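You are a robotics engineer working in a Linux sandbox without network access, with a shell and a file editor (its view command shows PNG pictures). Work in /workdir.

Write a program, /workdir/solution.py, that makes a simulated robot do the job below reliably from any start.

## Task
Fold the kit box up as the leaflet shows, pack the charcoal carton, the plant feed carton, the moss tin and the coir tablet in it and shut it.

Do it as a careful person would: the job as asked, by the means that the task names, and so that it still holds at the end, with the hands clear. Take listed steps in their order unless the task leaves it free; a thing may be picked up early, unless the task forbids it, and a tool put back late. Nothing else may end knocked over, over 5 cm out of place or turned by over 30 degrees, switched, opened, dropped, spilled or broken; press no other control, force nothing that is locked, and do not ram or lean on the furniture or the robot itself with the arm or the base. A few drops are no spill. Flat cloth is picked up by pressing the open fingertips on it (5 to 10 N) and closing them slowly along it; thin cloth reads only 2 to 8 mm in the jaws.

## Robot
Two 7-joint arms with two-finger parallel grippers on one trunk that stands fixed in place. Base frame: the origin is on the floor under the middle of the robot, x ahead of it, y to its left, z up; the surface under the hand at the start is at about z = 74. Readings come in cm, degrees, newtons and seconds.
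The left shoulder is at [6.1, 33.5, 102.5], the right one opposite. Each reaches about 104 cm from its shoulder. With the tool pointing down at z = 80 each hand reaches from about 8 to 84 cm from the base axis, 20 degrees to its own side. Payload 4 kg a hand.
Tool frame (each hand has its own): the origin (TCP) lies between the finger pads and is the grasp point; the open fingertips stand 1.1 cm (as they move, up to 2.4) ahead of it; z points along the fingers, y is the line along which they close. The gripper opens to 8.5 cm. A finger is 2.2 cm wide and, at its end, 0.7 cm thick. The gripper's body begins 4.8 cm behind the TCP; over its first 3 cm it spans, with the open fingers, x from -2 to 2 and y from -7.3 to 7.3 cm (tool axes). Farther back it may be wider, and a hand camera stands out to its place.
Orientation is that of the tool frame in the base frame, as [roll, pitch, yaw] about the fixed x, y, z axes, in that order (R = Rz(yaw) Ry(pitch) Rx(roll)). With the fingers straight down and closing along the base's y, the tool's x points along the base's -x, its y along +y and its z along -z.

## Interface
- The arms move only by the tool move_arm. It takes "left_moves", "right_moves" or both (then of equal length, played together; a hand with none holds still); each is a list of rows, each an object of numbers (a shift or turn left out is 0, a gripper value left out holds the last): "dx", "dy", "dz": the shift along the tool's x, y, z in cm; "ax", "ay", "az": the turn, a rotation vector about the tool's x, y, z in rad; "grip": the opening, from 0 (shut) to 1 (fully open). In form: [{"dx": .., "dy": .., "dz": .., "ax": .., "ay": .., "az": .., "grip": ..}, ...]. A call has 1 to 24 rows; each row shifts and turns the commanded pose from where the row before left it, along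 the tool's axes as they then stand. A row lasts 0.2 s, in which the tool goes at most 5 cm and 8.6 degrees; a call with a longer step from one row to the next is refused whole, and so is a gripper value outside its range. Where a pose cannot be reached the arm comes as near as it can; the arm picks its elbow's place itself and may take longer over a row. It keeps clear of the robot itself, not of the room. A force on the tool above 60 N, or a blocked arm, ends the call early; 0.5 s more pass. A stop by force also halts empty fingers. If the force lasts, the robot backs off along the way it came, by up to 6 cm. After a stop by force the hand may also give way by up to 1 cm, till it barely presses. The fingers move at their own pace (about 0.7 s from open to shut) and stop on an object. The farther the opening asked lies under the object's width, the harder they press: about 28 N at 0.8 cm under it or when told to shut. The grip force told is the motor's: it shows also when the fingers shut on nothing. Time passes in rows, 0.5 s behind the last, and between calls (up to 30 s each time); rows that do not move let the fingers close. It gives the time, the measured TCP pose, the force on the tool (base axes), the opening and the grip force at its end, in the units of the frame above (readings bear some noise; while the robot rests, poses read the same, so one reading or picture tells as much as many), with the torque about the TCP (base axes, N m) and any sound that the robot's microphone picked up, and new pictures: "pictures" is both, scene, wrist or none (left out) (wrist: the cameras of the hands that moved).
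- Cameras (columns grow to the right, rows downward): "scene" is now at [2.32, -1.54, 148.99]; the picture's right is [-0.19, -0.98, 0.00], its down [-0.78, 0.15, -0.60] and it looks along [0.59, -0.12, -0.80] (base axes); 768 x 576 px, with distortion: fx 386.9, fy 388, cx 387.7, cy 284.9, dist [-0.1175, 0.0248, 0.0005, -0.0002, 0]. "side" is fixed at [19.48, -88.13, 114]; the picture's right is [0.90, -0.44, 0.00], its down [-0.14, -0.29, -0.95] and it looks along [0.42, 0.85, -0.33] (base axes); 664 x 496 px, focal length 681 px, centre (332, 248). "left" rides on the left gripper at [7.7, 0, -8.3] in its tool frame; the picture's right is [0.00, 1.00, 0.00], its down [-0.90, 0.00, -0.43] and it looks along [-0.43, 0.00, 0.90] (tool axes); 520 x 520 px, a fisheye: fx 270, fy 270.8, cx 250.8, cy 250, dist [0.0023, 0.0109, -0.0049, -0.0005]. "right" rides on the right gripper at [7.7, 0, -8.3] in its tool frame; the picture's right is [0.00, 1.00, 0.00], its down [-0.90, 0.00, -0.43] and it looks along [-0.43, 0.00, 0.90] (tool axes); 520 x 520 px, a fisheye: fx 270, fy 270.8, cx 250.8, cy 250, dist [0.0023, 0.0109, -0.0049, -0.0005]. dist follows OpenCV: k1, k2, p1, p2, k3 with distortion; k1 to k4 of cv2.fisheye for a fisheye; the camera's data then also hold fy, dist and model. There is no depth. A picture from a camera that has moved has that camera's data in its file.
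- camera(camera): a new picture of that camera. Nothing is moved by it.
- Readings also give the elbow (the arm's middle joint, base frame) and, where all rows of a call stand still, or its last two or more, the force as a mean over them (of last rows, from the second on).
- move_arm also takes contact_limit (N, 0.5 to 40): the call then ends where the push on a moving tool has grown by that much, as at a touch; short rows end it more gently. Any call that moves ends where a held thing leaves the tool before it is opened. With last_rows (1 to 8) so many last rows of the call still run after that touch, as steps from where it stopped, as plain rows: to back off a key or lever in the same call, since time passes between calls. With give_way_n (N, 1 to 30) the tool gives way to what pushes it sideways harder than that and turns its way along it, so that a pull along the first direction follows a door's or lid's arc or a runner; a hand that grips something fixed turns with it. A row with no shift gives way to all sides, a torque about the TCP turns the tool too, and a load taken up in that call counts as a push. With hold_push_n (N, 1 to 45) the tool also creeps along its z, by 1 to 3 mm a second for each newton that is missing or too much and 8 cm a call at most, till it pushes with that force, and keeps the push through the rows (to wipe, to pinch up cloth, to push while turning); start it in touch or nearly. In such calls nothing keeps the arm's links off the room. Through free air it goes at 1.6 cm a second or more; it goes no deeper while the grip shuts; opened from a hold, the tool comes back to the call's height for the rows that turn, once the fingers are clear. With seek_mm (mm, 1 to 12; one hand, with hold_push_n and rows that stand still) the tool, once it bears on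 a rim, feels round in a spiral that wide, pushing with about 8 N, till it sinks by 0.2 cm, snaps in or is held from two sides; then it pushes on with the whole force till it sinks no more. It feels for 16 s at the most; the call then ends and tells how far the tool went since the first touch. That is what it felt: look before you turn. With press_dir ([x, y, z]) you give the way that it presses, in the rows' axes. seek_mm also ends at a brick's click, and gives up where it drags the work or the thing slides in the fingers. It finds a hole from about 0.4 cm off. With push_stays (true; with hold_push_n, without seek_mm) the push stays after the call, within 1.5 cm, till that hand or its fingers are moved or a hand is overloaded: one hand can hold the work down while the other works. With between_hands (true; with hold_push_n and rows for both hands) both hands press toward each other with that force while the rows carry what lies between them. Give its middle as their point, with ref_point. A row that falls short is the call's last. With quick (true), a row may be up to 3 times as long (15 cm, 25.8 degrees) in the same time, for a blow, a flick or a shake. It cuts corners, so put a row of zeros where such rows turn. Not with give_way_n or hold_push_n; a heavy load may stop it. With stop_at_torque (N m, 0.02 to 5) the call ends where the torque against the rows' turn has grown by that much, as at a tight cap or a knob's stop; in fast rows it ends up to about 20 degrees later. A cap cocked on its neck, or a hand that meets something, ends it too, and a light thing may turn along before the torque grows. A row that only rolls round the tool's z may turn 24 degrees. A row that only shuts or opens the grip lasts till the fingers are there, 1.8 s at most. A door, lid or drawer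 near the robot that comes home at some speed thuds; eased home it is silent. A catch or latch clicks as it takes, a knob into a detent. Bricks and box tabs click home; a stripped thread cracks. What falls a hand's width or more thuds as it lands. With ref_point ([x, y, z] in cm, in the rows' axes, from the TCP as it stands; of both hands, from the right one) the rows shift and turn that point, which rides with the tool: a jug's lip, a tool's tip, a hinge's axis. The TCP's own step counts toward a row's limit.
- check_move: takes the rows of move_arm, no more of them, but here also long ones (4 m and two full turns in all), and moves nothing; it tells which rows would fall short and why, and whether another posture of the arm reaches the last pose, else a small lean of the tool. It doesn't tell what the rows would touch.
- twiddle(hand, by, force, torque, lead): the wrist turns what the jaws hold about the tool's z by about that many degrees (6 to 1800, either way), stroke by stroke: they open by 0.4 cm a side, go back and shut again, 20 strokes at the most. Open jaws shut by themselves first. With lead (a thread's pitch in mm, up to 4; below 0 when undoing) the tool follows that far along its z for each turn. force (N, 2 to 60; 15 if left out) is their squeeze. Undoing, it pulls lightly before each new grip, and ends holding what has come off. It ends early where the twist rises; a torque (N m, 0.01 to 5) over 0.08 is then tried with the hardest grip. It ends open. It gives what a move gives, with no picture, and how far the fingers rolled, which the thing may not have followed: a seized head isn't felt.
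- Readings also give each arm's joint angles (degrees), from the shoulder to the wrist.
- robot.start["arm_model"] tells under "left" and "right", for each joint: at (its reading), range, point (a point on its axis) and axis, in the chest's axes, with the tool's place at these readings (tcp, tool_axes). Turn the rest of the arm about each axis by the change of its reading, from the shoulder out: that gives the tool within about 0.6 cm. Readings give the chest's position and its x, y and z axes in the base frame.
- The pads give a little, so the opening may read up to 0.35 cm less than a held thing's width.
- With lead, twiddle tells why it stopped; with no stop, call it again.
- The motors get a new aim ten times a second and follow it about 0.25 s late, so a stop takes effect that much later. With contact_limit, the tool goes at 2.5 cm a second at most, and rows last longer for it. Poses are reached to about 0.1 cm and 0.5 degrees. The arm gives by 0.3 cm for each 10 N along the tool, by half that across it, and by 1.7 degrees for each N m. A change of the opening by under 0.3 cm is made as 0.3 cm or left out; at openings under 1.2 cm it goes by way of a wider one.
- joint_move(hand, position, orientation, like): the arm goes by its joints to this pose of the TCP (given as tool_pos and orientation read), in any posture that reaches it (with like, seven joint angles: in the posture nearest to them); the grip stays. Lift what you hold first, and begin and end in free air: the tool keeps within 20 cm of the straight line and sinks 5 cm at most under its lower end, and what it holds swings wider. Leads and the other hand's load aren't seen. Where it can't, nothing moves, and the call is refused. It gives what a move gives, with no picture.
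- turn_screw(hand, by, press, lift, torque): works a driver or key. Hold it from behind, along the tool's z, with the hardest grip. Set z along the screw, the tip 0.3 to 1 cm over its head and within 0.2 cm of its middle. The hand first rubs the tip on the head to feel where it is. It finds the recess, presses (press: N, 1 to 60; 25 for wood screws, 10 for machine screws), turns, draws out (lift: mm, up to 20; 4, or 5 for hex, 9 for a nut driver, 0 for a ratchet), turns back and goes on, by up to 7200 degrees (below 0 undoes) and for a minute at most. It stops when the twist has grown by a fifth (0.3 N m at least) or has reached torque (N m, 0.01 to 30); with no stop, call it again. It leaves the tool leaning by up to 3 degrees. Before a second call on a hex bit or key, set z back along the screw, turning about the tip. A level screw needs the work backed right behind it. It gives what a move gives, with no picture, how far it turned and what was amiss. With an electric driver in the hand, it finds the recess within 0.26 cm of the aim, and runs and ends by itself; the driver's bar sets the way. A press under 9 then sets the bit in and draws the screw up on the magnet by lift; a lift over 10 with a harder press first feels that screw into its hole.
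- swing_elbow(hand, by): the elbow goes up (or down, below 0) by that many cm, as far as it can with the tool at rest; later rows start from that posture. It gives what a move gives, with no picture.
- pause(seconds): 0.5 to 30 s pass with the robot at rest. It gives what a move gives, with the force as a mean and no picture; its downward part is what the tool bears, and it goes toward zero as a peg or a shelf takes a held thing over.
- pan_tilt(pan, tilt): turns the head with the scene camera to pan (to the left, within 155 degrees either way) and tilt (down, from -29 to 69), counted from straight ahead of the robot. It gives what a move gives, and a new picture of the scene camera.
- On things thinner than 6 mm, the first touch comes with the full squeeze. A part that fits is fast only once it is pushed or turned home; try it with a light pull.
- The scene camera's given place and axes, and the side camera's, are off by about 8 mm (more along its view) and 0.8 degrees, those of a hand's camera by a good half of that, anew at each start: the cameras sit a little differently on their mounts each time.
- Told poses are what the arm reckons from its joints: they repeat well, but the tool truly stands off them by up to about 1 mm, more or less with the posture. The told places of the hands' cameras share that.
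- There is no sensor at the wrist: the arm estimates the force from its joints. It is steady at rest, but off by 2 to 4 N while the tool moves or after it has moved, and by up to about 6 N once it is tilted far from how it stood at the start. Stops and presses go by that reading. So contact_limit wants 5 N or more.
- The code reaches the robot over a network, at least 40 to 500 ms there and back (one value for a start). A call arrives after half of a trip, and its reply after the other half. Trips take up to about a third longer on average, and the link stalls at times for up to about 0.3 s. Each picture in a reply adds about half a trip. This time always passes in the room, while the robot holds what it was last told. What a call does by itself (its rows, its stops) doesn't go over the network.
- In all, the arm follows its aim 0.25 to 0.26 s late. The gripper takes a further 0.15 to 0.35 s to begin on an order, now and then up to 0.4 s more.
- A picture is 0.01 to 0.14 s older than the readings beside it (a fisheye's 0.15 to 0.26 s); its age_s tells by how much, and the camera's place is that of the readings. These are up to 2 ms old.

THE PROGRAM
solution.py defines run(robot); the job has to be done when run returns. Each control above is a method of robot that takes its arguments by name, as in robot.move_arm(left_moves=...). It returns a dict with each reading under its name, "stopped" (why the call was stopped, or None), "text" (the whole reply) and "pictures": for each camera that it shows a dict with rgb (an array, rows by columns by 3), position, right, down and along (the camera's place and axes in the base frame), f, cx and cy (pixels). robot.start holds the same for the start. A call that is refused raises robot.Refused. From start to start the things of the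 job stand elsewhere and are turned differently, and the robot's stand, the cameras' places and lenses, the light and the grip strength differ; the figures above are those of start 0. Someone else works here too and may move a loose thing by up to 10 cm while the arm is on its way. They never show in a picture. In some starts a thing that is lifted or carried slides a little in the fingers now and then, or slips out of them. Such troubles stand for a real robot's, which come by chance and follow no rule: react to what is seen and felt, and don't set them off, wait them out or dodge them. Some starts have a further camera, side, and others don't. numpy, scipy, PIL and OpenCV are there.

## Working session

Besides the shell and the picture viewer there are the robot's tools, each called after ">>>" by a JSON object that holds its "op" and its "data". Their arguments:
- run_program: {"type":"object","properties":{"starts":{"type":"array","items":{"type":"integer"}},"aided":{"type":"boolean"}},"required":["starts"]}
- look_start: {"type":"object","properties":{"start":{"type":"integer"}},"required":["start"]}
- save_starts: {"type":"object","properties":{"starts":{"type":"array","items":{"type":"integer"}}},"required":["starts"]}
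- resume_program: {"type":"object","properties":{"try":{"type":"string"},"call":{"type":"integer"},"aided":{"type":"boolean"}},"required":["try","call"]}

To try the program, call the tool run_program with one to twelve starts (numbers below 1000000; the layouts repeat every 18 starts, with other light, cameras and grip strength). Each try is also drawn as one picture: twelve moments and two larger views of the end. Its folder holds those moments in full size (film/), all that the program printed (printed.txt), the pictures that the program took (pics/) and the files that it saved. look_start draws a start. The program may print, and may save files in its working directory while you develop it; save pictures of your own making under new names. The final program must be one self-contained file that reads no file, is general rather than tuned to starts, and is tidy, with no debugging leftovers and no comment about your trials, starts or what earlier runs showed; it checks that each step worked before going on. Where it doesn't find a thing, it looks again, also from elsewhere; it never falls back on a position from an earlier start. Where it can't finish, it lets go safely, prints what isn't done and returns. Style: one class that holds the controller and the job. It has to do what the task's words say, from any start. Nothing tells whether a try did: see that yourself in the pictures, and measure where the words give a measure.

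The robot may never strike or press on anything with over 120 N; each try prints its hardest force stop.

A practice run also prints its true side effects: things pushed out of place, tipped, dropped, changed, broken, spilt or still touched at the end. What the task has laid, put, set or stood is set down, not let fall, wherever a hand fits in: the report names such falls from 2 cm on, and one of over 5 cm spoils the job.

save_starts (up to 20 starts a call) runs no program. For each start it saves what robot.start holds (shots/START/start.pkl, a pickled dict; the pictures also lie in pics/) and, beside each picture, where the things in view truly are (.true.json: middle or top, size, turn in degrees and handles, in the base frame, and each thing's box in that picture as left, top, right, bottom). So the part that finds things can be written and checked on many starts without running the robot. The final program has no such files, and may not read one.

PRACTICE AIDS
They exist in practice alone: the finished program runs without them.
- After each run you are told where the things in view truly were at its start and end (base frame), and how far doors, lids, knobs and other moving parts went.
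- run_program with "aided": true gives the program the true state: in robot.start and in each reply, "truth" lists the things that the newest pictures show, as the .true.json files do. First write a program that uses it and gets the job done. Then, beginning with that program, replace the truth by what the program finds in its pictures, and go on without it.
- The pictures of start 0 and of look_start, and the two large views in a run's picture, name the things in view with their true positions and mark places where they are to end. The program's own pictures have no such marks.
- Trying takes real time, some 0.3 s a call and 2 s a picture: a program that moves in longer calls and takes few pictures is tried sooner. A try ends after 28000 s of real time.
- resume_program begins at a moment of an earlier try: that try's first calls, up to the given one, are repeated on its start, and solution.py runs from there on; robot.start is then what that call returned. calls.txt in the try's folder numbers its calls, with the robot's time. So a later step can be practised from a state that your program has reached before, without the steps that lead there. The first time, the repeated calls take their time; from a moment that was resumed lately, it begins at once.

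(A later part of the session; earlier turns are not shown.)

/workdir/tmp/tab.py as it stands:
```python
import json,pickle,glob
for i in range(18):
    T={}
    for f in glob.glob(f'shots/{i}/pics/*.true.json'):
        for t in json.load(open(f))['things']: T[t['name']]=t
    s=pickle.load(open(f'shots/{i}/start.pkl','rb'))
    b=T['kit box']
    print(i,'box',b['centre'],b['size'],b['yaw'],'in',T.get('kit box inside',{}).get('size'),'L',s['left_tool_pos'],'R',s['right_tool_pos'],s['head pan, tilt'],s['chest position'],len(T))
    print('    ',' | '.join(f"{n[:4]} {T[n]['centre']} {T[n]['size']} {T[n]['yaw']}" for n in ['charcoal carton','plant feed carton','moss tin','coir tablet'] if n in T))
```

View /workdir/tmp/a.png

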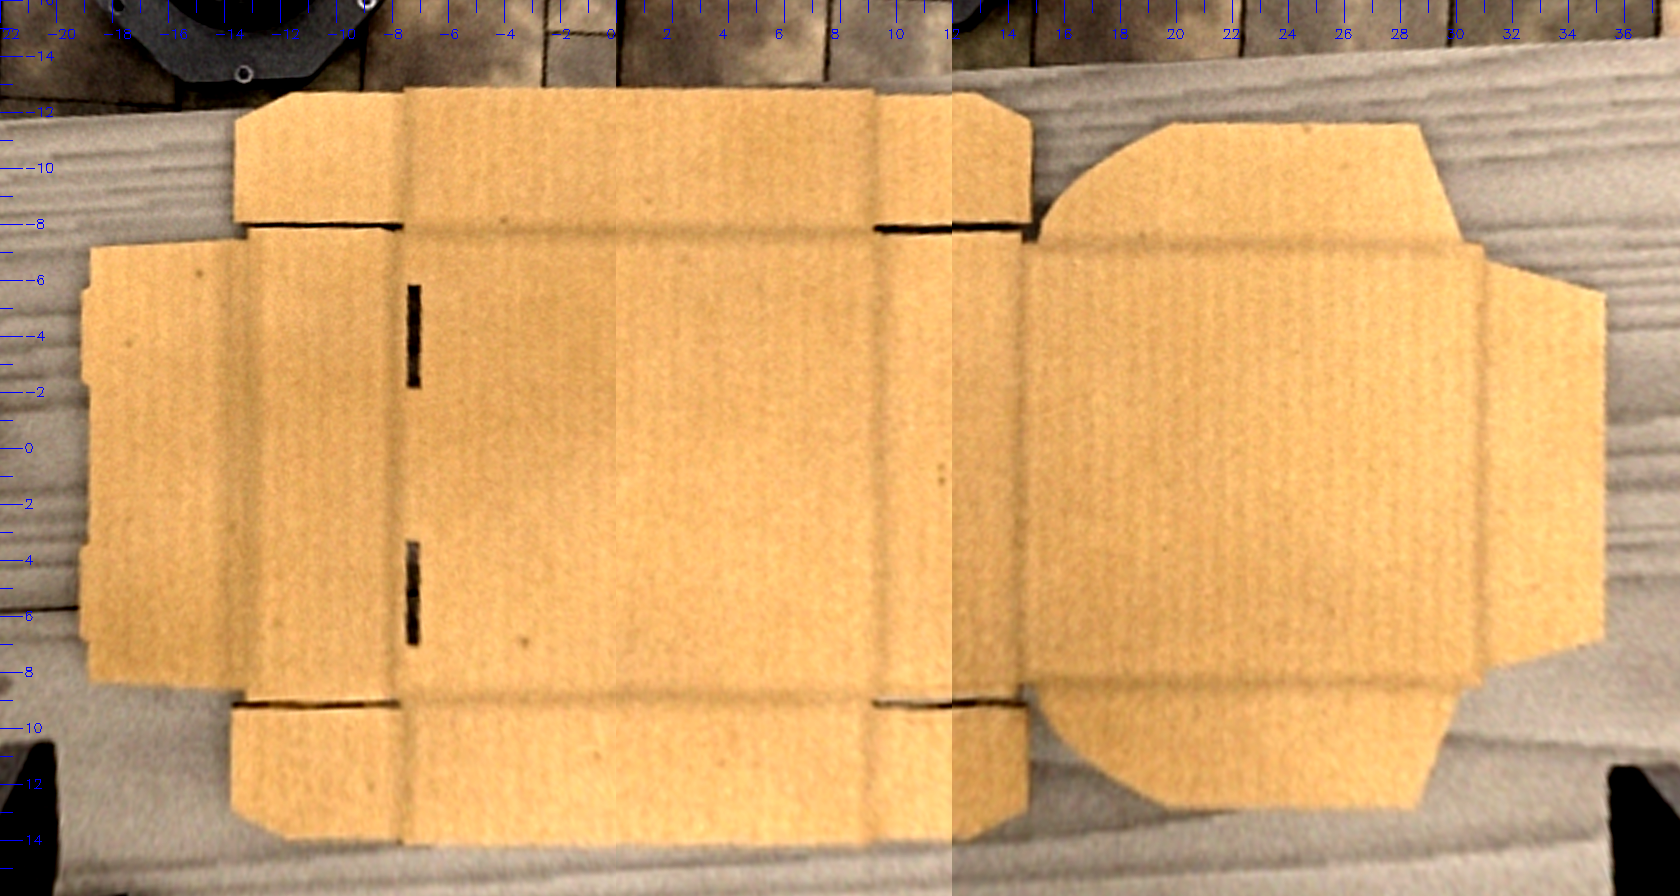

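```bash
cd /workdir
cat > base.py <<'E'
import numpy as np
from scipy.spatial.transform import Rotation as Rot
UP=np.array([0,0,1.])
def unit(v):
    v=np.asarray(v,float); return v/np.linalg.norm(v)
def tip_ahead(w):
    return 1.1+np.sqrt(5.75**2-(3.7-(8.54-w)/2)**2)-4.4
def frame(x,z=(0,0,-1)):
    z=unit(z); x=np.asarray(x,float); x=unit(x-z*(x@z))
    return np.column_stack([x,np.cross(z,x),z])
def rot(axis,deg):
    return Rot.from_rotvec(unit(axis)*np.radians(deg)).as_matrix()
class Dev:
    def __init__(s,robot):
        s.robot=robot; s.r=robot.start; s.cmd={}; s.grip={}; s.T={}
        for h in ('left','right'):
            s.sync(h); s.grip[h]=min(1,s.r[h+'_grip_width']/8.5)
        s.note()
    def note(s):
        for t in s.r.get('truth') or []: s.T[t['name']]=t
    def meas(s,h):
        return np.array(s.r[h+'_tool_pos']),Rot.from_euler('xyz',s.r[h+'_orientation'],degrees=True).as_matrix()
    def sync(s,h): s.cmd[h]=s.meas(h)
    def setbox(s):
        T=s.T; b=T['kit box']; a=np.radians(b['yaw']); s.o=np.array(b['centre'][:2]+[74.0]); s.B=rot(UP,b['yaw'])
    def W(s,p): return s.o+s.B@np.asarray(p,float)
    def L(s,p): return s.B.T@(np.asarray(p,float)-s.o)
    def at(s,p,R,w=0,pt=(0,0,0)):
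        R=s.B@R
        return s.W(p)-R@(np.array([0,0,tip_ahead(w)])+pt),R
    def low(s,p,R,w=0):
        h=abs(R[2,0])*1.1+abs(R[2,1])*(w/2+0.7)
        return s.at(np.array(p,float)+[0,0,h],R,w)
    def move(s,left=None,right=None,gl=None,gr=None,step=4.5,turn=8,tag='',pictures='none',**kw):
        way={h:(w if isinstance(w,list) else [w]) for h,w in (('left',left),('right',right)) if w is not None}
        for h,g in (('left',gl),('right',gr)):
            if g is not None:
                s.grip[h]=min(1,g/8.5); way.setdefault(h,[s.cmd[h]])
        n=max(len(w) for w in way.values())
        rows={h:[] for h in way}
        for i in range(n):
            goal={h:w[min(i,len(w)-1)] for h,w in way.items()}
            rv={h:Rot.from_matrix(s.cmd[h][1].T@goal[h][1]).as_rotvec() for h in way}
            k=int(max(max(np.linalg.norm(goal[h][0]-s.cmd[h][0])/step,np.degrees(np.linalg.norm(rv[h]))/turn) for h in way))+1
            for h in way:
                p,R=s.cmd[h]; d=(goal[h][0]-p)/k; a=rv[h]/k
                for _ in range(k):
                    e=R.T@d; rows[h].append(dict(dx=e[0],dy=e[1],dz=e[2],ax=a[0],ay=a[1],az=a[2],grip=s.grip[h])); R=R@Rot.from_rotvec(a).as_matrix()
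                s.cmd[h]=goal[h]
        N=len(rows[h])
        for i in range(0,N,24):
            s.r=s.robot.move_arm(**{h+'_moves':rows[h][i:i+24] for h in way},pictures=pictures if i+24>=N else 'none',**kw)
            if s.r['stopped']: break
        s.note(); s.log(tag,way,pictures!='none')
        if s.r['stopped']:
            for h in way: s.sync(h)
        return s.r['stopped']
    def log(s,tag,hands,ang=False):
        r=s.r; t=f"{r['time']:.0f}s {tag}:"
        for h in ('left','right'):
            p,R=s.meas(h); w=r[h+'_grip_width']; f=s.B.T@np.array(r[h+'_ft_force'])
            if h in hands:
                e=np.linalg.norm(p-s.cmd[h][0]); ea=np.degrees(Rot.from_matrix(R.T@s.cmd[h][1]).magnitude())
                t+=f" {h[0].upper()} {np.round(s.L(p+R[:,2]*tip_ahead(w)),2).tolist()} w{w:.1f} e{e:.2f}/{ea:.0f}"
            t+=f" F{h[0]}{np.round(f).astype(int).tolist()}"
        if r['stopped']: t+=' STOP '+str(r['stopped'])[:150]
        for l in r['text'].split('\n'):
            k=l.split(':')[0]
            if k not in s.robot.start['text'] and 'joints allow' not in k and 'mean force' not in k and l!=r['stopped']: t+=' | '+l[:200]
        print(t)
        if ang: s.angles()
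    def angles(s):
        tr=s.r.get('truth') or []
        short=lambda n:''.join(w[0] for w in n.split()[2:]).upper() if n!='kit box lid' else 'LID'
        print('      ',' '.join(f"{short(t['name'])}={t['now']:.0f}" for t in sorted(tr,key=lambda t:t['name']) if 'now' in t),*[f"box {np.round(s.L(t['centre']),1).tolist()} y{t['yaw']} t{t['tilt']}" for t in tr if t['name']=='kit box'])
E
cat > mk.sh <<'E'
#!/bin/bash
cat base.py $1 > solution.py
E
chmod +x mk.sh
cat > e1.py <<'E'
def run(robot):
    d=Dev(robot); d.setbox()
    H=rot([1,0,0],25)@frame([-1,0,0])
    P=rot([1,0,0],-15)@frame([-1,0,0])
    d.move(left=d.low([16,2,12],P),gl=0,gr=0,tag='pre')
    d.move(right=d.low([0,-2,8],H),tag='pre')
    d.move(right=d.low([0,-2,1],H),left=d.low([16,2,1],P),tag='pre')
    d.move(left=d.low([16,2,-0.6],P),contact_limit=6,step=0.2,tag='table')
    d.move(left=d.cmd['left'],tag='still')
    d.move(left=d.low([16,2,0.5],P),tag='up')
    d.move(left=d.low([16,2,0.08],P),tag='low')
    d.move(right=d.low([0,-2,-0.2],H),step=0.3,tag='press')
    d.move(right=d.cmd['right'],tag='still',pictures='both')
    d.move(left=d.low([13.3+1.1-0.6,2,0.08],P),contact_limit=5,step=0.15,tag='edge',pictures='both')
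    p=d.L(d.cmd['left'][0]); r0=p[0]-1.1-8.14
    print('r0',r0)
    def arc(a,dr=0): 
        return d.low([8.14+1.1+(r0-dr)*np.cos(np.radians(a)),2,0.08+(r0-dr)*np.sin(np.radians(a))],P)
    d.move(left=[arc(a,0.05) for a in (3,6,9,12,15)],tag='15',pictures='scene')
    d.move(left=[arc(a,0.1) for a in (20,25,30,35,40)],tag='40',pictures='scene')
    for u in (11,9.3):
        d.move(left=d.low([u,2,3.2],P),tag='push',step=0.5,pictures='scene')
    d.move(left=d.low([13,2,3.2],P),tag='back',step=0.5,pictures='scene')
    d.move(left=d.low([7,2,3.2],P),tag='push',step=0.5,pictures='both')
    d.move(left=d.low([13,2,3.2],P),tag='back',step=0.5,pictures='scene')
    robot.pause(seconds=10)
    d.move(left=d.low([13,2,8],P),tag='later',pictures='both')
E
./mk.sh e1.py
```

```text
(no output)
```

>>> {"op": "run_program", "data": {"starts": [13], "aided": true}}

```text
start 13: the program ran to its end; ended at 50 s after 19 calls; force stops 0; side effects: kit box is still touched; picture: runs/004_start13/film.png
truly, at the start (base frame, cm): kit box middle [54.5, 15.7, 74.1], turned -3.0 degrees; charcoal carton middle [72.1, -4.1, 75.0], turned 16.0 degrees; kit box inside top [54.5, 15.9, 74.3], turned -3.0 degrees; plant feed carton middle [67.1, -15.9, 75.0], turned -9.0 degrees; moss tin middle [56.2, -18.7, 75.0], turned 169.0 degrees; coir tablet middle [52.1, -10.2, 74.9], turned -31.0 degrees; kit box left back ear middle [44.4, 27.5, 74.1], turned to 0.0 degrees (shut 90.0, open 0.0); kit box back wall middle [55.0, 27.0, 74.1], turned to -0.0 degrees (shut 90.0, open 0.0); kit box left side middle [43.8, 16.3, 74.1], turned to -0.0 degrees (shut 90.0, open 0.0); kit box left lid wing middle [45.9, 38.5, 74.1], turned to 0.0 degrees (shut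 90.0, open 0.0); kit box lid middle [55.6, 37.6, 74.1], turned to 0.0 degrees (shut 90.0, open 0.0); kit box right back ear middle [65.7, 26.4, 74.1], turned to 0.0 degrees (shut 90.0, open 0.0); kit box right side middle [65.2, 15.2, 74.1], turned to -0.0 degrees (shut 90.0, open 0.0); kit box left front ear middle [43.2, 5.1, 74.1], turned to -0.0 degrees (shut 90.0, open 0.0); kit box inner wall middle [53.6, -1.2, 74.1], turned to -0.0 degrees (shut 90.0, open 0.0); kit box front wall middle [53.9, 4.5, 74.1], turned to -0.0 degrees (shut 90.0, open 0.0)
truly, at the end (base frame, cm): kit box middle [54.2, 15.8, 74.1], turned -3.0 degrees; charcoal carton middle [72.1, -4.1, 75.0], turned 16.0 degrees; kit box inside top [54.2, 16.0, 74.3], turned -3.0 degrees; plant feed carton middle [67.1, -15.9, 75.0], turned -9.0 degrees; moss tin middle [56.2, -18.7, 75.0], turned 169.0 degrees; coir tablet middle [52.1, -10.2, 74.9], turned -31.0 degrees; kit box front wall middle [53.7, 4.6, 74.1], turned to 0.0 degrees (shut 90.0, open 0.0); kit box right side middle [64.9, 15.3, 74.2], turned to 0.9 degrees (shut 90.0, open 0.0); kit box wall top middle [53.5, 1.7, 74.1], turned to -0.0 degrees (shut 90.0, open 0.0); kit box left side middle [43.5, 16.3, 74.2], turned to 0.0 degrees (shut 90.0, open 0.0); kit box right front ear middle [64.4, 4.1, 74.2], turned to -0.0 degrees (shut 90.0, open 0.0); kit box right back ear middle [65.3, 26.5, 74.2], turned to 0.0 degrees (shut 90.0, open 0.0); kit box left front ear middle [43.0, 5.0, 74.2], turned to -0.0 degrees (shut 90.0, open 0.0); kit box inner wall middle [53.4, -1.1, 74.1], turned to 0.0 degrees (shut 90.0, open 0.0); kit box back wall middle [54.7, 27.0, 74.1], turned to 0.0 degrees (shut 90.0, open 0.0); kit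 box left back ear middle [44.0, 27.4, 74.2], turned to 0.0 degrees (shut 90.0, open 0.0)
truly, parts that move: kit box left back ear turns from 90 (shut) to 0 (open) degrees: 0 at the start, 0 to 0 on the way, 0 at the end; kit box back wall turns from 90 (shut) to 0 (open) degrees: -0 at the start, -0 to -0 on the way, 0 at the end; kit box left side turns from 90 (shut) to 0 (open) degrees: -0 at the start, -0 to -0 on the way, 0 at the end; kit box left lid wing turns from 90 (shut) to 0 (open) degrees: 0 at the start, 0 to 0 on the way, 0 at the end; kit box lid turns from 90 (shut) to 0 (open) degrees: 0 at the start, 0 to 0 on the way, 0 at the end; kit box right back ear turns from 90 (shut) to 0 (open) degrees: 0 at the start, 0 to 0 on the way, 0 at the end; kit box right side turns from 90 (shut) to 0 (open) degrees: -0 at the start, -0 to 0.9 on the way, 0.9 at the end; kit box left front ear turns from 90 (shut) to 0 (open) degrees: -0 at the start, -0 to -0 on the way, -0 at the end
[0.05, -2.05, 8.35] w0.0 e0.09/0 Fr[-1, -1, -2]
7s pre: L [16.03, 1.96, 1.12] w0.0 e0.08/0 Fl[-1, -1, 2] R [0.07, -1.96, 1.36] w0.0 e0.10/0 Fr[0, -1, -2]
10s table: L [15.98, 1.98, 0.07] w0.0 e0.49/0 Fl[-1, 0, 2] Fr[1, -1, -2] STOP stopped in row 9 (left hand): the force on the tool changed by as much as was asked; the commanded pose now lies on the row's line, as far along as th
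11s still: L [16.01, 1.96, 0.07] w0.0 e0.03/0 Fl[0, 0, 1] Fr[1, -1, -2]
12s up: L [16.1, 2.0, 0.63] w0.0 e0.11/0 Fl[-1, -1, 0] Fr[1, -1, -2]
13s low: L [16.0, 2.0, 0.27] w0.0 e0.01/0 Fl[-1, -1, 2] Fr[1, -1, -2]
15s press: Fl[-1, -1, 2] R [0.08, -1.94, 0.4] w0.0 e0.31/0 Fr[-1, -1, 3]
16s still: Fl[-1, -1, 2] R [0.08, -1.94, 0.4] w0.0 e0.31/0 Fr[-1, -1, 3]
       BW=0 FW=0 IW=-0 LBE=0 LFE=0 LS=0 RBE=0 RFE=0 RS=0 WT=-0 box [-0.0, 0.1, 0.1] y-3.0 t0
20s edge: L [14.04, 2.1, 0.24] w0.0 e0.25/0 Fl[-1, 0, 1] Fr[0, -1, 0] STOP stopped in row 15 (left hand): the force on the tool changed by as much as was asked; the commanded pose now lies on the row's line, as far along as t
       BW=0 FW=0 IW=-0 LBE=0 LFE=0 LS=0 RBE=0 RFE=0 RS=1 WT=-0 box [-0.3, 0.1, 0.1] y-3.0 t0
r0 4.786459363853767
22s 15: L [13.79, 1.95, 1.46] w0.0 e0.06/0 Fl[-2, -1, 1] Fr[0, -1, -1]
       BW=0 FW=0 IW=-0 LBE=0 LFE=0 LS=0 RBE=0 RFE=0 RS=1 WT=-0 box [-0.3, 0.1, 0.1] y-3.0 t0
24s 40: L [12.88, 1.99, 3.31] w0.0 e0.06/0 Fl[-1, -1, 0] Fr[0, -1, -1]
       BW=0 FW=0 IW=-0 LBE=0 LFE=0 LS=0 RBE=0 RFE=0 RS=1 WT=-0 box [-0.3, 0.1, 0.1] y-3.0 t0
26s push: L [11.02, 1.94, 3.37] w0.0 e0.06/0 Fl[0, -1, 2] Fr[0, -1, -1]
       BW=0 FW=0 IW=-0 LBE=0 LFE=0 LS=0 RBE=0 RFE=0 RS=1 WT=-0 box [-0.3, 0.1, 0.1] y-3.0 t0
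28s push: L [9.33, 1.93, 3.41] w0.0 e0.08/0 Fl[-1, 0, 2] Fr[0, -1, -1]
       BW=0 FW=0 IW=-0 LBE=0 LFE=-0 LS=0 RBE=0 RFE=-0 RS=1 WT=-0 box [-0.3, 0.1, 0.1] y-3.0 t0
30s back: L [12.97, 1.93, 3.39] w0.0 e0.08/0 Fl[-1, 0, 1] Fr[0, -1, -1]
       BW=0 FW=0 IW=-0 LBE=0 LFE=-0 LS=0 RBE=0 RFE=-0 RS=1 WT=-0 box [-0.3, 0.1, 0.1] y-3.0 t0
34s push: L [7.04, 1.94, 3.49] w0.0 e0.14/0 Fl[1, 0, 1] Fr[0, -1, -1]
       BW=0 FW=0 IW=-0 LBE=0 LFE=-0 LS=0 RBE=0 RFE=-0 RS=1 WT=-0 box [-0.3, 0.1, 0.1] y-3.0 t0
38s back: L [12.96, 1.92, 3.43] w0.0 e0.10/0 Fl[-1, -1, 0] Fr[0, -1, -1]
       BW=0 FW=-0 IW=-0 LBE=0 LFE=-0 LS=0 RBE=0 RFE=-0 RS=1 WT=-0 box [-0.3, 0.1, 0.1] y-3.0 t0
50s later: L [12.99, 1.97, 8.24] w0.0 e0.07/0 Fl[-1, 0, 0] Fr[0, -1, -1]
       BW=0 FW=0 IW=0 LBE=0 LFE=-0 LS=0 RBE=0 RFE=-0 RS=1 WT=-0 box [-0.3, 0.1, 0.1] y-3.0 t0
```

```bash
cd /workdir; grep STOP runs/004_start13/printed.txt | head -1; ls runs/004_start13/pics | grep png | tr '\n' ' '; python3 -c "
from PIL import Image
print(Image.open('runs/004_start13/film/05_'+__import__('os').listdir('runs/004_start13/film')[0][3:]).size if 0 else '')
print(Image.open('runs/004_start13/film.png').size)"
```

```text
10s table: L [15.98, 1.98, 0.07] w0.0 e0.49/0 Fl[-1, 0, 2] Fr[1, -1, -2] STOP stopped in row 9 (left hand): the force on the tool changed by as much as was asked; the commanded pose now lies on the row's line, as far along as th
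000_left.png 000_right.png 000_scene.png 000_side.png 011_right.png 011_scene.png 012_left.png 012_scene.png 013_scene.png 014_scene.png 015_scene.png 016_scene.png 017_scene.png 018_left.png 018_scene.png 019_scene.png 022_left.png 022_scene.png 
(1280, 1000)
```

View /workdir/runs/004_start13/film.png

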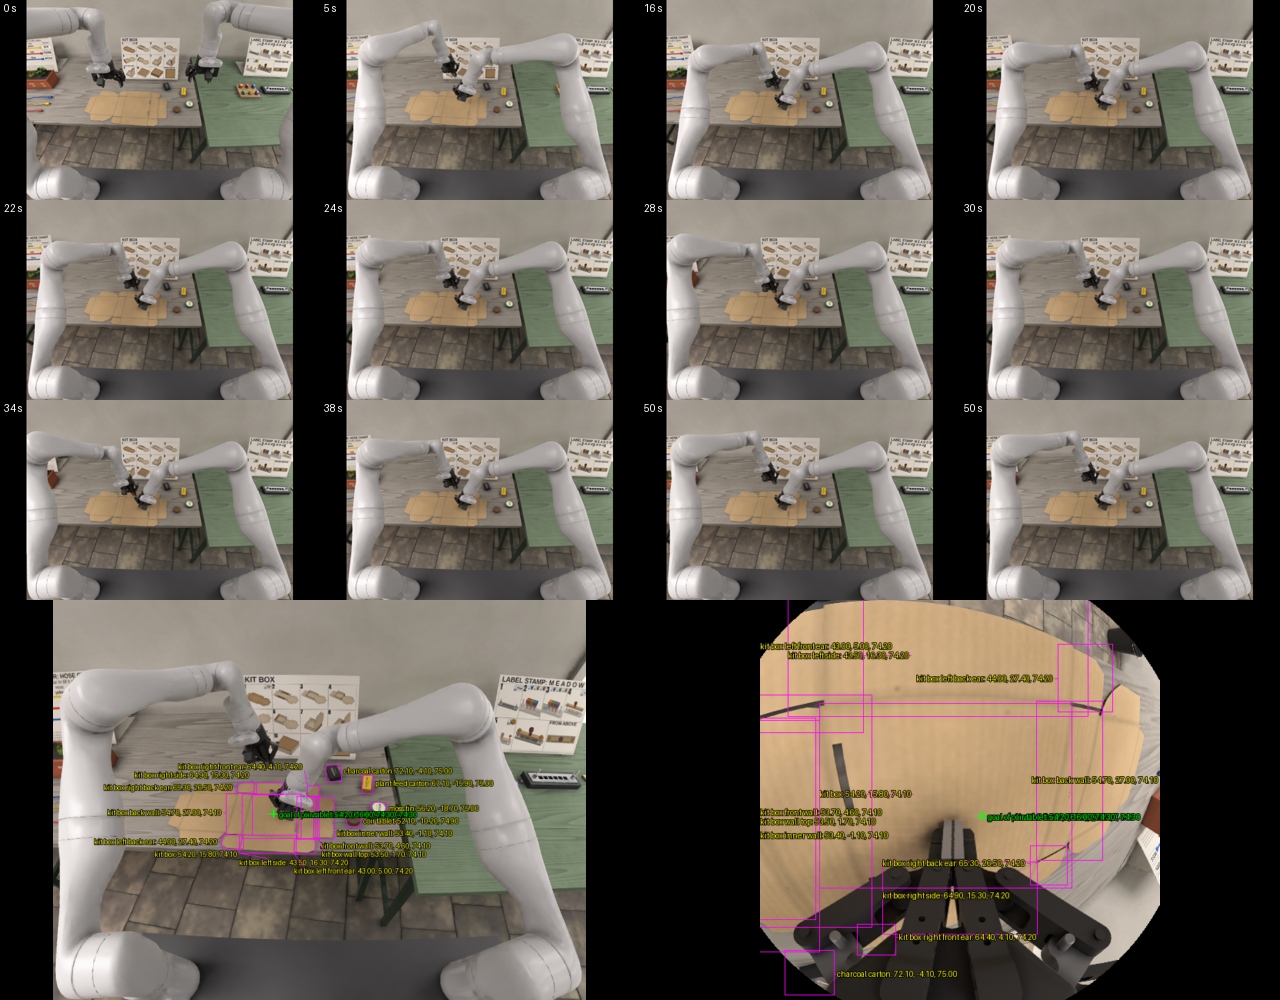

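```bash
cd /workdir; python3 - <<'E'
s=open('base.py').read()
s=s.replace("UP=np.array","LOG=open('log.txt','w')\ndef say(*a): print(*a,file=LOG,flush=True)\nUP=np.array",1).replace("        print(t)","        say(t)").replace("        print('      '","        say('      '").replace("str(r['stopped'])[:150]","str(r['stopped'])[:400]")
open('base.py','w').write(s)
E
cat > e1.py <<'E'
def run(robot):
    d=Dev(robot); d.setbox()
    H=rot([1,0,0],25)@frame([-1,0,0])
    P=rot([1,0,0],-15)@frame([-1,0,0])
    d.move(left=d.low([16,2,12],P),gl=0,gr=0,tag='pre')
    d.move(right=d.low([0,-2,8],H),tag='pre')
    d.move(right=d.low([0,-2,0.5],H),left=d.low([16,2,1],P),tag='pre')
    for z in (0.2,0.1,0,-0.1,-0.2,-0.3,-0.4,0.3,0.0):
        d.move(left=[d.low([16,2,z],P)]*3,tag=f'z{z}')
    d.move(right=[d.cmd['right']]*8,hold_push_n=20,push_stays=True,tag='hold')
    for r0 in (5.2,5.1,5.0,4.9,4.8):
        d.move(left=[d.low([8.14+1.1+r0,2,0.0],P)]*3,step=0.5,tag=f'r{r0}')
    def arc(a,dr=0): 
        return d.low([8.14+1.1+(r0-dr)*np.cos(np.radians(a)),2,0.0+(r0-dr)*np.sin(np.radians(a))],P)
    d.move(left=[arc(a,0.05) for a in (3,6,9,12,15)],tag='15',pictures='both')
    d.move(left=[arc(a,0.1) for a in (20,25,30,35,40)],tag='40',pictures='scene')
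    for u in (11,9.3):
        d.move(left=d.low([u,2,3.2],P),tag='push',step=0.5,pictures='scene')
    d.move(left=d.low([13,2,3.2],P),tag='back',step=0.5,pictures='scene')
    d.move(left=d.low([7,2,3.2],P),tag='push',step=0.5,pictures='both')
    d.move(left=d.low([13,2,3.2],P),tag='back',step=0.5,pictures='scene')
    robot.pause(seconds=10)
    d.move(left=d.low([13,2,8],P),tag='later',pictures='both')
E
./mk.sh e1.py
```

```text
(no output)
```

>>> {"op": "run_program", "data": {"starts": [13], "aided": true}}

```text
start 13: the program ran to its end; ended at 60 s after 27 calls; force stops 0; side effects: kit box is still touched; picture: runs/005_start13/film.png
truly, at the start (base frame, cm): kit box middle [54.5, 15.7, 74.1], turned -3.0 degrees; charcoal carton middle [72.1, -4.1, 75.0], turned 16.0 degrees; kit box inside top [54.5, 15.9, 74.3], turned -3.0 degrees; plant feed carton middle [67.1, -15.9, 75.0], turned -9.0 degrees; moss tin middle [56.2, -18.7, 75.0], turned 169.0 degrees; coir tablet middle [52.1, -10.2, 74.9], turned -31.0 degrees; kit box left back ear middle [44.4, 27.5, 74.1], turned to 0.0 degrees (shut 90.0, open 0.0); kit box back wall middle [55.0, 27.0, 74.1], turned to -0.0 degrees (shut 90.0, open 0.0); kit box left side middle [43.8, 16.3, 74.1], turned to -0.0 degrees (shut 90.0, open 0.0); kit box left lid wing middle [45.9, 38.5, 74.1], turned to 0.0 degrees (shut 90.0, open 0.0); kit box lid middle [55.6, 37.6, 74.1], turned to 0.0 degrees (shut 90.0, open 0.0); kit box right back ear middle [65.7, 26.4, 74.1], turned to 0.0 degrees (shut 90.0, open 0.0); kit box right side middle [65.2, 15.2, 74.1], turned to -0.0 degrees (shut 90.0, open 0.0); kit box left front ear middle [43.2, 5.1, 74.1], turned to -0.0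 degrees (shut 90.0, open 0.0); kit box inner wall middle [53.6, -1.2, 74.1], turned to -0.0 degrees (shut 90.0, open 0.0); kit box front wall middle [53.9, 4.5, 74.1], turned to -0.0 degrees (shut 90.0, open 0.0)
truly, at the end (base frame, cm): kit box middle [54.7, 16.4, 74.1], turned -3.0 degrees; charcoal carton middle [72.1, -4.1, 75.0], turned 16.0 degrees; kit box inside top [54.7, 16.6, 74.3], turned -3.0 degrees; plant feed carton middle [67.1, -15.9, 75.0], turned -9.0 degrees; moss tin middle [56.2, -18.7, 75.0], turned 169.0 degrees; coir tablet middle [52.1, -10.2, 74.9], turned -31.0 degrees; kit box front wall middle [54.2, 5.2, 74.1], turned to 0.0 degrees (shut 90.0, open 0.0); kit box right side middle [65.4, 15.9, 74.1], turned to 0.0 degrees (shut 90.0, open 0.0); kit box left side middle [44.0, 16.9, 74.2], turned to 0.1 degrees (shut 90.0, open 0.0); kit box wall top middle [54.0, 2.3, 74.2], turned to -0.0 degrees (shut 90.0, open 0.0); kit box right front ear middle [64.9, 4.7, 74.2], turned to 0.0 degrees (shut 90.0, open 0.0); kit box left front ear middle [43.5, 5.6, 74.2], turned to 0.0 degrees (shut 90.0, open 0.0); kit box right back ear middle [65.9, 27.1, 74.2], turned to 0.0 degrees (shut 90.0, open 0.0); kit box back wall middle [55.2, 27.6, 74.1], turned to 0.0 degrees (shut 90.0, open 0.0); kit box inner wall middle [53.9, -0.6, 74.2], turned to -0.0 degrees (shut 90.0, open 0.0); kit box left back ear middle [44.5, 28.0, 74.2], turned to 0.0 degrees (shut 90.0, open 0.0)
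truly, parts that move: kit box left back ear turns from 90 (shut) to 0 (open) degrees: 0 at the start, 0 to 0 on the way, 0 at the end; kit box back wall turns from 90 (shut) to 0 (open) degrees: -0 at the start, -0 to -0 on the way, 0 at the end; kit box left side turns from 90 (shut) to 0 (open) degrees: -0 at the start, -0 to 0.1 on the way, 0.1 at the end; kit box left lid wing turns from 90 (shut) to 0 (open) degrees: 0 at the start, 0 to 0 on the way, 0 at the end; kit box lid turns from 90 (shut) to 0 (open) degrees: 0 at the start, 0 to 0 on the way, 0 at the end; kit box right back ear turns from 90 (shut) to 0 (open) degrees: 0 at the start, 0 to 0 on the way, 0 at the end; kit box right side turns from 90 (shut) to 0 (open) degrees: -0 at the start, -0 to 1.2 on the way, 0 at the end; kit box left front ear turns from 90 (shut) to 0 (open) degrees: -0 at the start, -0 to -0 on the way, 0 at the end
```

```bash
cd /workdir; cat > lg <<'E'
#!/bin/bash
d=$(ls -d runs/*/ | sort | tail -1); f=$(find $d -name log.txt); cat $f
E
chmod +x lg; ./lg
```

```text
2s pre: L [16.04, 1.9, 12.15] w0.0 e0.13/0 Fl[-1, -1, 1] R [-1.57, -34.45, 25.65] w0.0 e0.03/0 Fr[-1, -1, -1]
5s pre: Fl[0, -2, -1] R [0.12, -2.08, 8.31] w0.0 e0.15/0 Fr[-2, 0, 0]
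7s pre: L [16.02, 1.96, 1.13] w0.0 e0.08/0 Fl[-1, -2, 2] R [-0.1, -2.0, 0.84] w0.0 e0.10/0 Fr[0, -1, -2]
9s z0.2: L [15.99, 1.97, 0.39] w0.0 e0.05/0 Fl[-1, 0, 1] Fr[1, -1, -2]
10s z0.1: L [16.02, 1.96, 0.31] w0.0 e0.06/0 Fl[0, -1, 1] Fr[1, -1, -2]
12s z0: L [16.01, 1.99, 0.2] w0.0 e0.03/0 Fl[0, 0, 1] Fr[1, -1, -2]
13s z-0.1: L [16.05, 1.97, 0.09] w0.0 e0.06/0 Fl[-1, -1, 2] Fr[1, -1, -2]
14s z-0.2: L [16.05, 1.97, 0.09] w0.0 e0.13/0 Fl[-1, -1, 4] Fr[1, -1, -2]
16s z-0.3: L [16.05, 1.97, 0.09] w0.0 e0.22/0 Fl[-1, -1, 5] Fr[1, -1, -2]
17s z-0.4: L [16.05, 1.97, 0.09] w0.0 e0.32/0 Fl[-2, -1, 6] Fr[1, -1, -2]
18s z0.3: L [16.01, 2.01, 0.45] w0.0 e0.03/0 Fl[-2, -2, 0] Fr[1, -1, -2]
20s z0.0: L [16.0, 2.01, 0.17] w0.0 e0.01/0 Fl[-1, 0, 1] Fr[1, -1, -2]
22s hold: Fl[-1, -1, 1] R [0.29, -1.19, 0.29] w0.0 e0.98/1 Fr[-3, -8, 18] | right_still pressing with: 20
24s r5.2: L [14.54, 1.99, 0.21] w0.0 e0.10/0 Fl[2, -1, 1] Fr[-3, -8, 18] | right_still pressing with: 20
26s r5.1: L [14.54, 1.97, 0.2] w0.0 e0.19/1 Fl[4, -1, 1] Fr[-4, -8, 18] | right_still pressing with: 20
27s r5.0: L [14.53, 1.98, 0.2] w0.0 e0.28/1 Fl[5, -1, 1] Fr[-4, -8, 18] | right_still pressing with: 20
28s r4.9: L [14.52, 1.99, 0.24] w0.0 e0.36/1 Fl[7, 0, 1] Fr[-4, -8, 18] | right_still pressing with: 20
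30s r4.8: L [14.47, 2.04, 0.31] w0.0 e0.42/1 Fl[7, 1, 1] Fr[-4, -8, 18] | right_still pressing with: 20
32s 15: L [13.81, 2.05, 1.27] w0.0 e0.15/0 Fl[0, 0, 1] Fr[-5, -7, 19] | right_still pressing with: 20
       BW=0 FW=0 IW=-0 LBE=0 LFE=0 LS=0 RBE=0 RFE=0 RS=0 WT=-0 box [0.1, 0.6, 0.1] y-3.0 t0
34s 40: L [12.86, 2.05, 3.13] w0.0 e0.08/0 Fl[0, 0, 1] Fr[-5, -7, 19] | right_still pressing with: 20
       BW=0 FW=0 IW=-0 LBE=0 LFE=0 LS=0 RBE=0 RFE=0 RS=0 WT=-0 box [0.1, 0.6, 0.1] y-3.0 t0
36s push: L [11.02, 2.12, 3.34] w0.0 e0.11/0 Fl[0, -1, 0] Fr[-5, -7, 19] | right_still pressing with: 20
       BW=0 FW=0 IW=-0 LBE=0 LFE=0 LS=0 RBE=0 RFE=0 RS=0 WT=-0 box [0.1, 0.6, 0.1] y-3.0 t0
38s push: L [9.3, 2.08, 3.29] w0.0 e0.11/0 Fl[0, -1, 1] Fr[-4, -7, 19] | right_still pressing with: 20
       BW=0 FW=0 IW=-0 LBE=0 LFE=0 LS=0 RBE=0 RFE=0 RS=0 WT=-0 box [0.1, 0.6, 0.1] y-3.0 t0
40s back: L [12.93, 2.02, 3.26] w0.0 e0.14/0 Fl[-1, -1, 1] Fr[-4, -7, 19] | right_still pressing with: 20
       BW=0 FW=0 IW=-0 LBE=0 LFE=0 LS=0 RBE=0 RFE=0 RS=0 WT=-0 box [0.1, 0.6, 0.1] y-3.0 t0
44s push: L [6.95, 2.04, 3.29] w0.0 e0.11/0 Fl[0, 0, 1] Fr[-4, -6, 19] | right_still pressing with: 20
       BW=0 FW=0 IW=-0 LBE=0 LFE=0 LS=0 RBE=0 RFE=0 RS=0 WT=-0 box [0.2, 0.6, 0.1] y-3.0 t0
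48s back: L [12.95, 1.99, 3.25] w0.0 e0.14/0 Fl[-2, -1, 2] Fr[-4, -6, 18] | right_still pressing with: 20
       BW=0 FW=0 IW=-0 LBE=0 LFE=0 LS=0 RBE=0 RFE=0 RS=0 WT=-0 box [0.2, 0.7, 0.1] y-3.0 t0
60s later: L [12.96, 2.08, 8.08] w0.0 e0.13/0 Fl[0, 0, 2] Fr[-3, -5, 18] | right_still pressing with: 20
       BW=0 FW=0 IW=-0 LBE=0 LFE=0 LS=0 RBE=0 RFE=0 RS=0 WT=-0 box [0.2, 0.7, 0.1] y-3.0 t0
```

```bash
cd /workdir; ls runs/005_start13/pics | grep png | tr '\n' ' '; python3 - <<'E'
from cam import *
import glob
a=Image.open(sorted(glob.glob('runs/005_start13/pics/*left.png'))[1]).crop((150,270,350,470)).resize((600,600),Image.BICUBIC)
b=Image.open('runs/002_start13/pics/002_left.png').crop((320,290,480,450)).resize((600,600),Image.BICUBIC)
c=Image.open('shots/0/pics/000_side.png').crop((300,0,560,260)).resize((600,600),Image.BICUBIC)
W=Image.new('RGB',(1800,600)); W.paste(a,(0,0)); W.paste(b,(600,0)); W.paste(c,(1200,0))
Image.fromarray((255*(np.array(W)/255.)**0.55).astype(np.uint8)).save('tmp/a.png')
E
```

```text
000_left.png 000_right.png 000_scene.png 000_side.png 024_left.png 024_scene.png 025_scene.png 026_scene.png 027_scene.png 028_scene.png 029_left.png 029_scene.png 030_scene.png 033_left.png 033_scene.png 
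```

View /workdir/tmp/a.png

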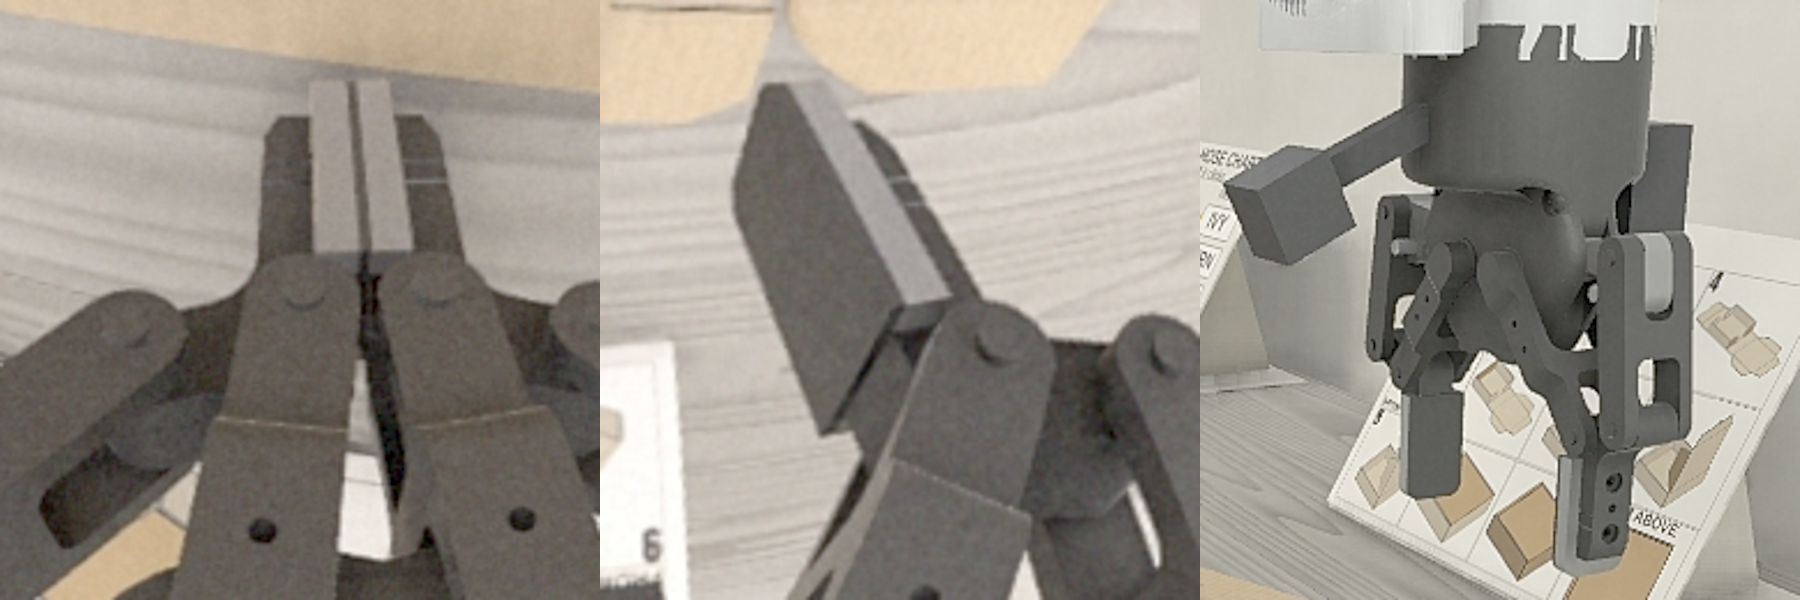

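```bash
cd /workdir; cat >> base.py <<'E'
    def hold(s,h,n=20,rows=6):
        R=s.cmd[h][1]
        s.move(**{h:[s.cmd[h]]*rows},hold_push_n=n,push_stays=True,press_dir=(R.T@[0,0,-1.]).tolist(),tag='hold')
        s.sync(h)
E
cat > e1.py <<'E'
def run(robot):
    d=Dev(robot); d.setbox()
    H=rot([1,0,0],25)@frame([-1,0,0])
    P0=frame([0,1,0])
    d.move(left=d.low([16,3,12],P0),gl=0,gr=0,tag='pre')
    d.move(right=d.low([0,-3,8],H),tag='pre')
    d.move(right=d.low([0,-3,0.3],H),tag='pre')
    d.hold('right')
    for w,tilt,pre in ((0,0,0.2),(0,0,0.4),(4,8,0.2),(4,8,0.4)):
        say('TRIAL',w,tilt,pre)
        P=rot([0,1,0],tilt)@P0
        sg=np.sign(P[0,1])
        pt=np.array([0,sg*w/2 if w else -sg*0.7,0])
        f=lambda u,z: d.at([u,3,z],P,w,pt)
        d.move(left=f(14.3,2),gl=w,tag='pre')
        for z in (0.2,0.1,0,-0.1,-0.2):
            d.move(left=[f(14.3,z)]*3,tag=f'z{z}')
        z0=0.05 if w else 0
        d.move(left=[f(14.3,0.3),f(14.3,z0)],tag='z0')
        for u in (13.45,13.3,13.3-pre):
            d.move(left=[f(u,z0)]*3,step=0.5,tag=f'u{u}')
        r0=5.16-pre
        arc=lambda a:f(8.14+r0*np.cos(np.radians(a)),z0+r0*np.sin(np.radians(a)))
        d.move(left=[arc(a) for a in (1,2,3,4,5)],tag='5',pictures='scene')
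        d.move(left=[arc(a) for a in (7,9,12,15)],tag='15',pictures='both')
        a=d.T['kit box right side']['now']
        d.move(left=[f(14,1.3),f(15,1.3)],tag='off',pictures='scene')
        if d.T['kit box right side']['now']>3: break
E
./mk.sh e1.py
```

```text
(no output)
```

>>> {"op": "run_program", "data": {"starts": [13], "aided": true}}

```text
start 13: the program ran to its end; ended at 85 s after 56 calls; force stops 0; side effects: kit box is still touched; picture: runs/006_start13/film.png
truly, at the start (base frame, cm): kit box middle [54.5, 15.7, 74.1], turned -3.0 degrees; charcoal carton middle [72.1, -4.1, 75.0], turned 16.0 degrees; kit box inside top [54.5, 15.9, 74.3], turned -3.0 degrees; plant feed carton middle [67.1, -15.9, 75.0], turned -9.0 degrees; moss tin middle [56.2, -18.7, 75.0], turned 169.0 degrees; coir tablet middle [52.1, -10.2, 74.9], turned -31.0 degrees; kit box left back ear middle [44.4, 27.5, 74.1], turned to 0.0 degrees (shut 90.0, open 0.0); kit box back wall middle [55.0, 27.0, 74.1], turned to -0.0 degrees (shut 90.0, open 0.0); kit box left side middle [43.8, 16.3, 74.1], turned to -0.0 degrees (shut 90.0, open 0.0); kit box left lid wing middle [45.9, 38.5, 74.1], turned to 0.0 degrees (shut 90.0, open 0.0); kit box lid middle [55.6, 37.6, 74.1], turned to 0.0 degrees (shut 90.0, open 0.0); kit box right back ear middle [65.7, 26.4, 74.1], turned to 0.0 degrees (shut 90.0, open 0.0); kit box right side middle [65.2, 15.2, 74.1], turned to -0.0 degrees (shut 90.0, open 0.0); kit box left front ear middle [43.2, 5.1, 74.1], turned to -0.0 degrees (shut 90.0, open 0.0); kit box inner wall middle [53.6, -1.2, 74.1], turned to -0.0 degrees (shut 90.0, open 0.0); kit box front wall middle [53.9, 4.5, 74.1],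 turned to -0.0 degrees (shut 90.0, open 0.0)
truly, at the end (base frame, cm): kit box middle [54.6, 15.9, 74.1], turned -3.0 degrees; charcoal carton middle [72.1, -4.1, 75.0], turned 16.0 degrees; kit box inside top [54.6, 16.1, 74.3], turned -3.0 degrees; plant feed carton middle [67.1, -15.9, 75.0], turned -9.0 degrees; moss tin middle [56.2, -18.7, 75.0], turned 169.0 degrees; coir tablet middle [52.1, -10.2, 74.9], turned -31.0 degrees; kit box front wall middle [54.1, 4.7, 74.1], turned to 0.0 degrees (shut 90.0, open 0.0); kit box wall top middle [53.9, 1.8, 74.2], turned to -0.0 degrees (shut 90.0, open 0.0); kit box right side middle [65.3, 15.4, 74.1], turned to 0.0 degrees (shut 90.0, open 0.0); kit box left side middle [43.9, 16.4, 74.1], turned to 0.0 degrees (shut 90.0, open 0.0); kit box back wall middle [55.2, 27.1, 74.1], turned to 0.0 degrees (shut 90.0, open 0.0); kit box right front ear middle [64.7, 4.1, 74.2], turned to 0.0 degrees (shut 90.0, open 0.0); kit box inner wall middle [53.8, -1.0, 74.2], turned to -0.0 degrees (shut 90.0, open 0.0); kit box left front ear middle [43.4, 5.2, 74.2], turned to 0.0 degrees (shut 90.0, open 0.0); kit box right back ear middle [65.9, 26.5, 74.2], turned to 0.0 degrees (shut 90.0, open 0.0); kit box left back ear middle [44.5, 27.6, 74.2], turned to 0.0 degrees (shut 90.0, open 0.0)
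truly, parts that move: kit box left back ear turns from 90 (shut) to 0 (open) degrees: 0 at the start, 0 to 0 on the way, 0 at the end; kit box back wall turns from 90 (shut) to 0 (open) degrees: -0 at the start, -0 to -0 on the way, 0 at the end; kit box left side turns from 90 (shut) to 0 (open) degrees: -0 at the start, -0 to -0 on the way, 0 at the end; kit box left lid wing turns from 90 (shut) to 0 (open) degrees: 0 at the start, 0 to 0 on the way, 0 at the end; kit box lid turns from 90 (shut) to 0 (open) degrees: 0 at the start, 0 to 0 on the way, 0 at the end; kit box right back ear turns from 90 (shut) to 0 (open) degrees: 0 at the start, 0 to 0 on the way, 0 at the end; kit box right side turns from 90 (shut) to 0 (open) degrees: -0 at the start, -0 to -0 on the way, 0 at the end; kit box left front ear turns from 90 (shut) to 0 (open) degrees: -0 at the start, -0 to -0 on the way, 0 at the end
```

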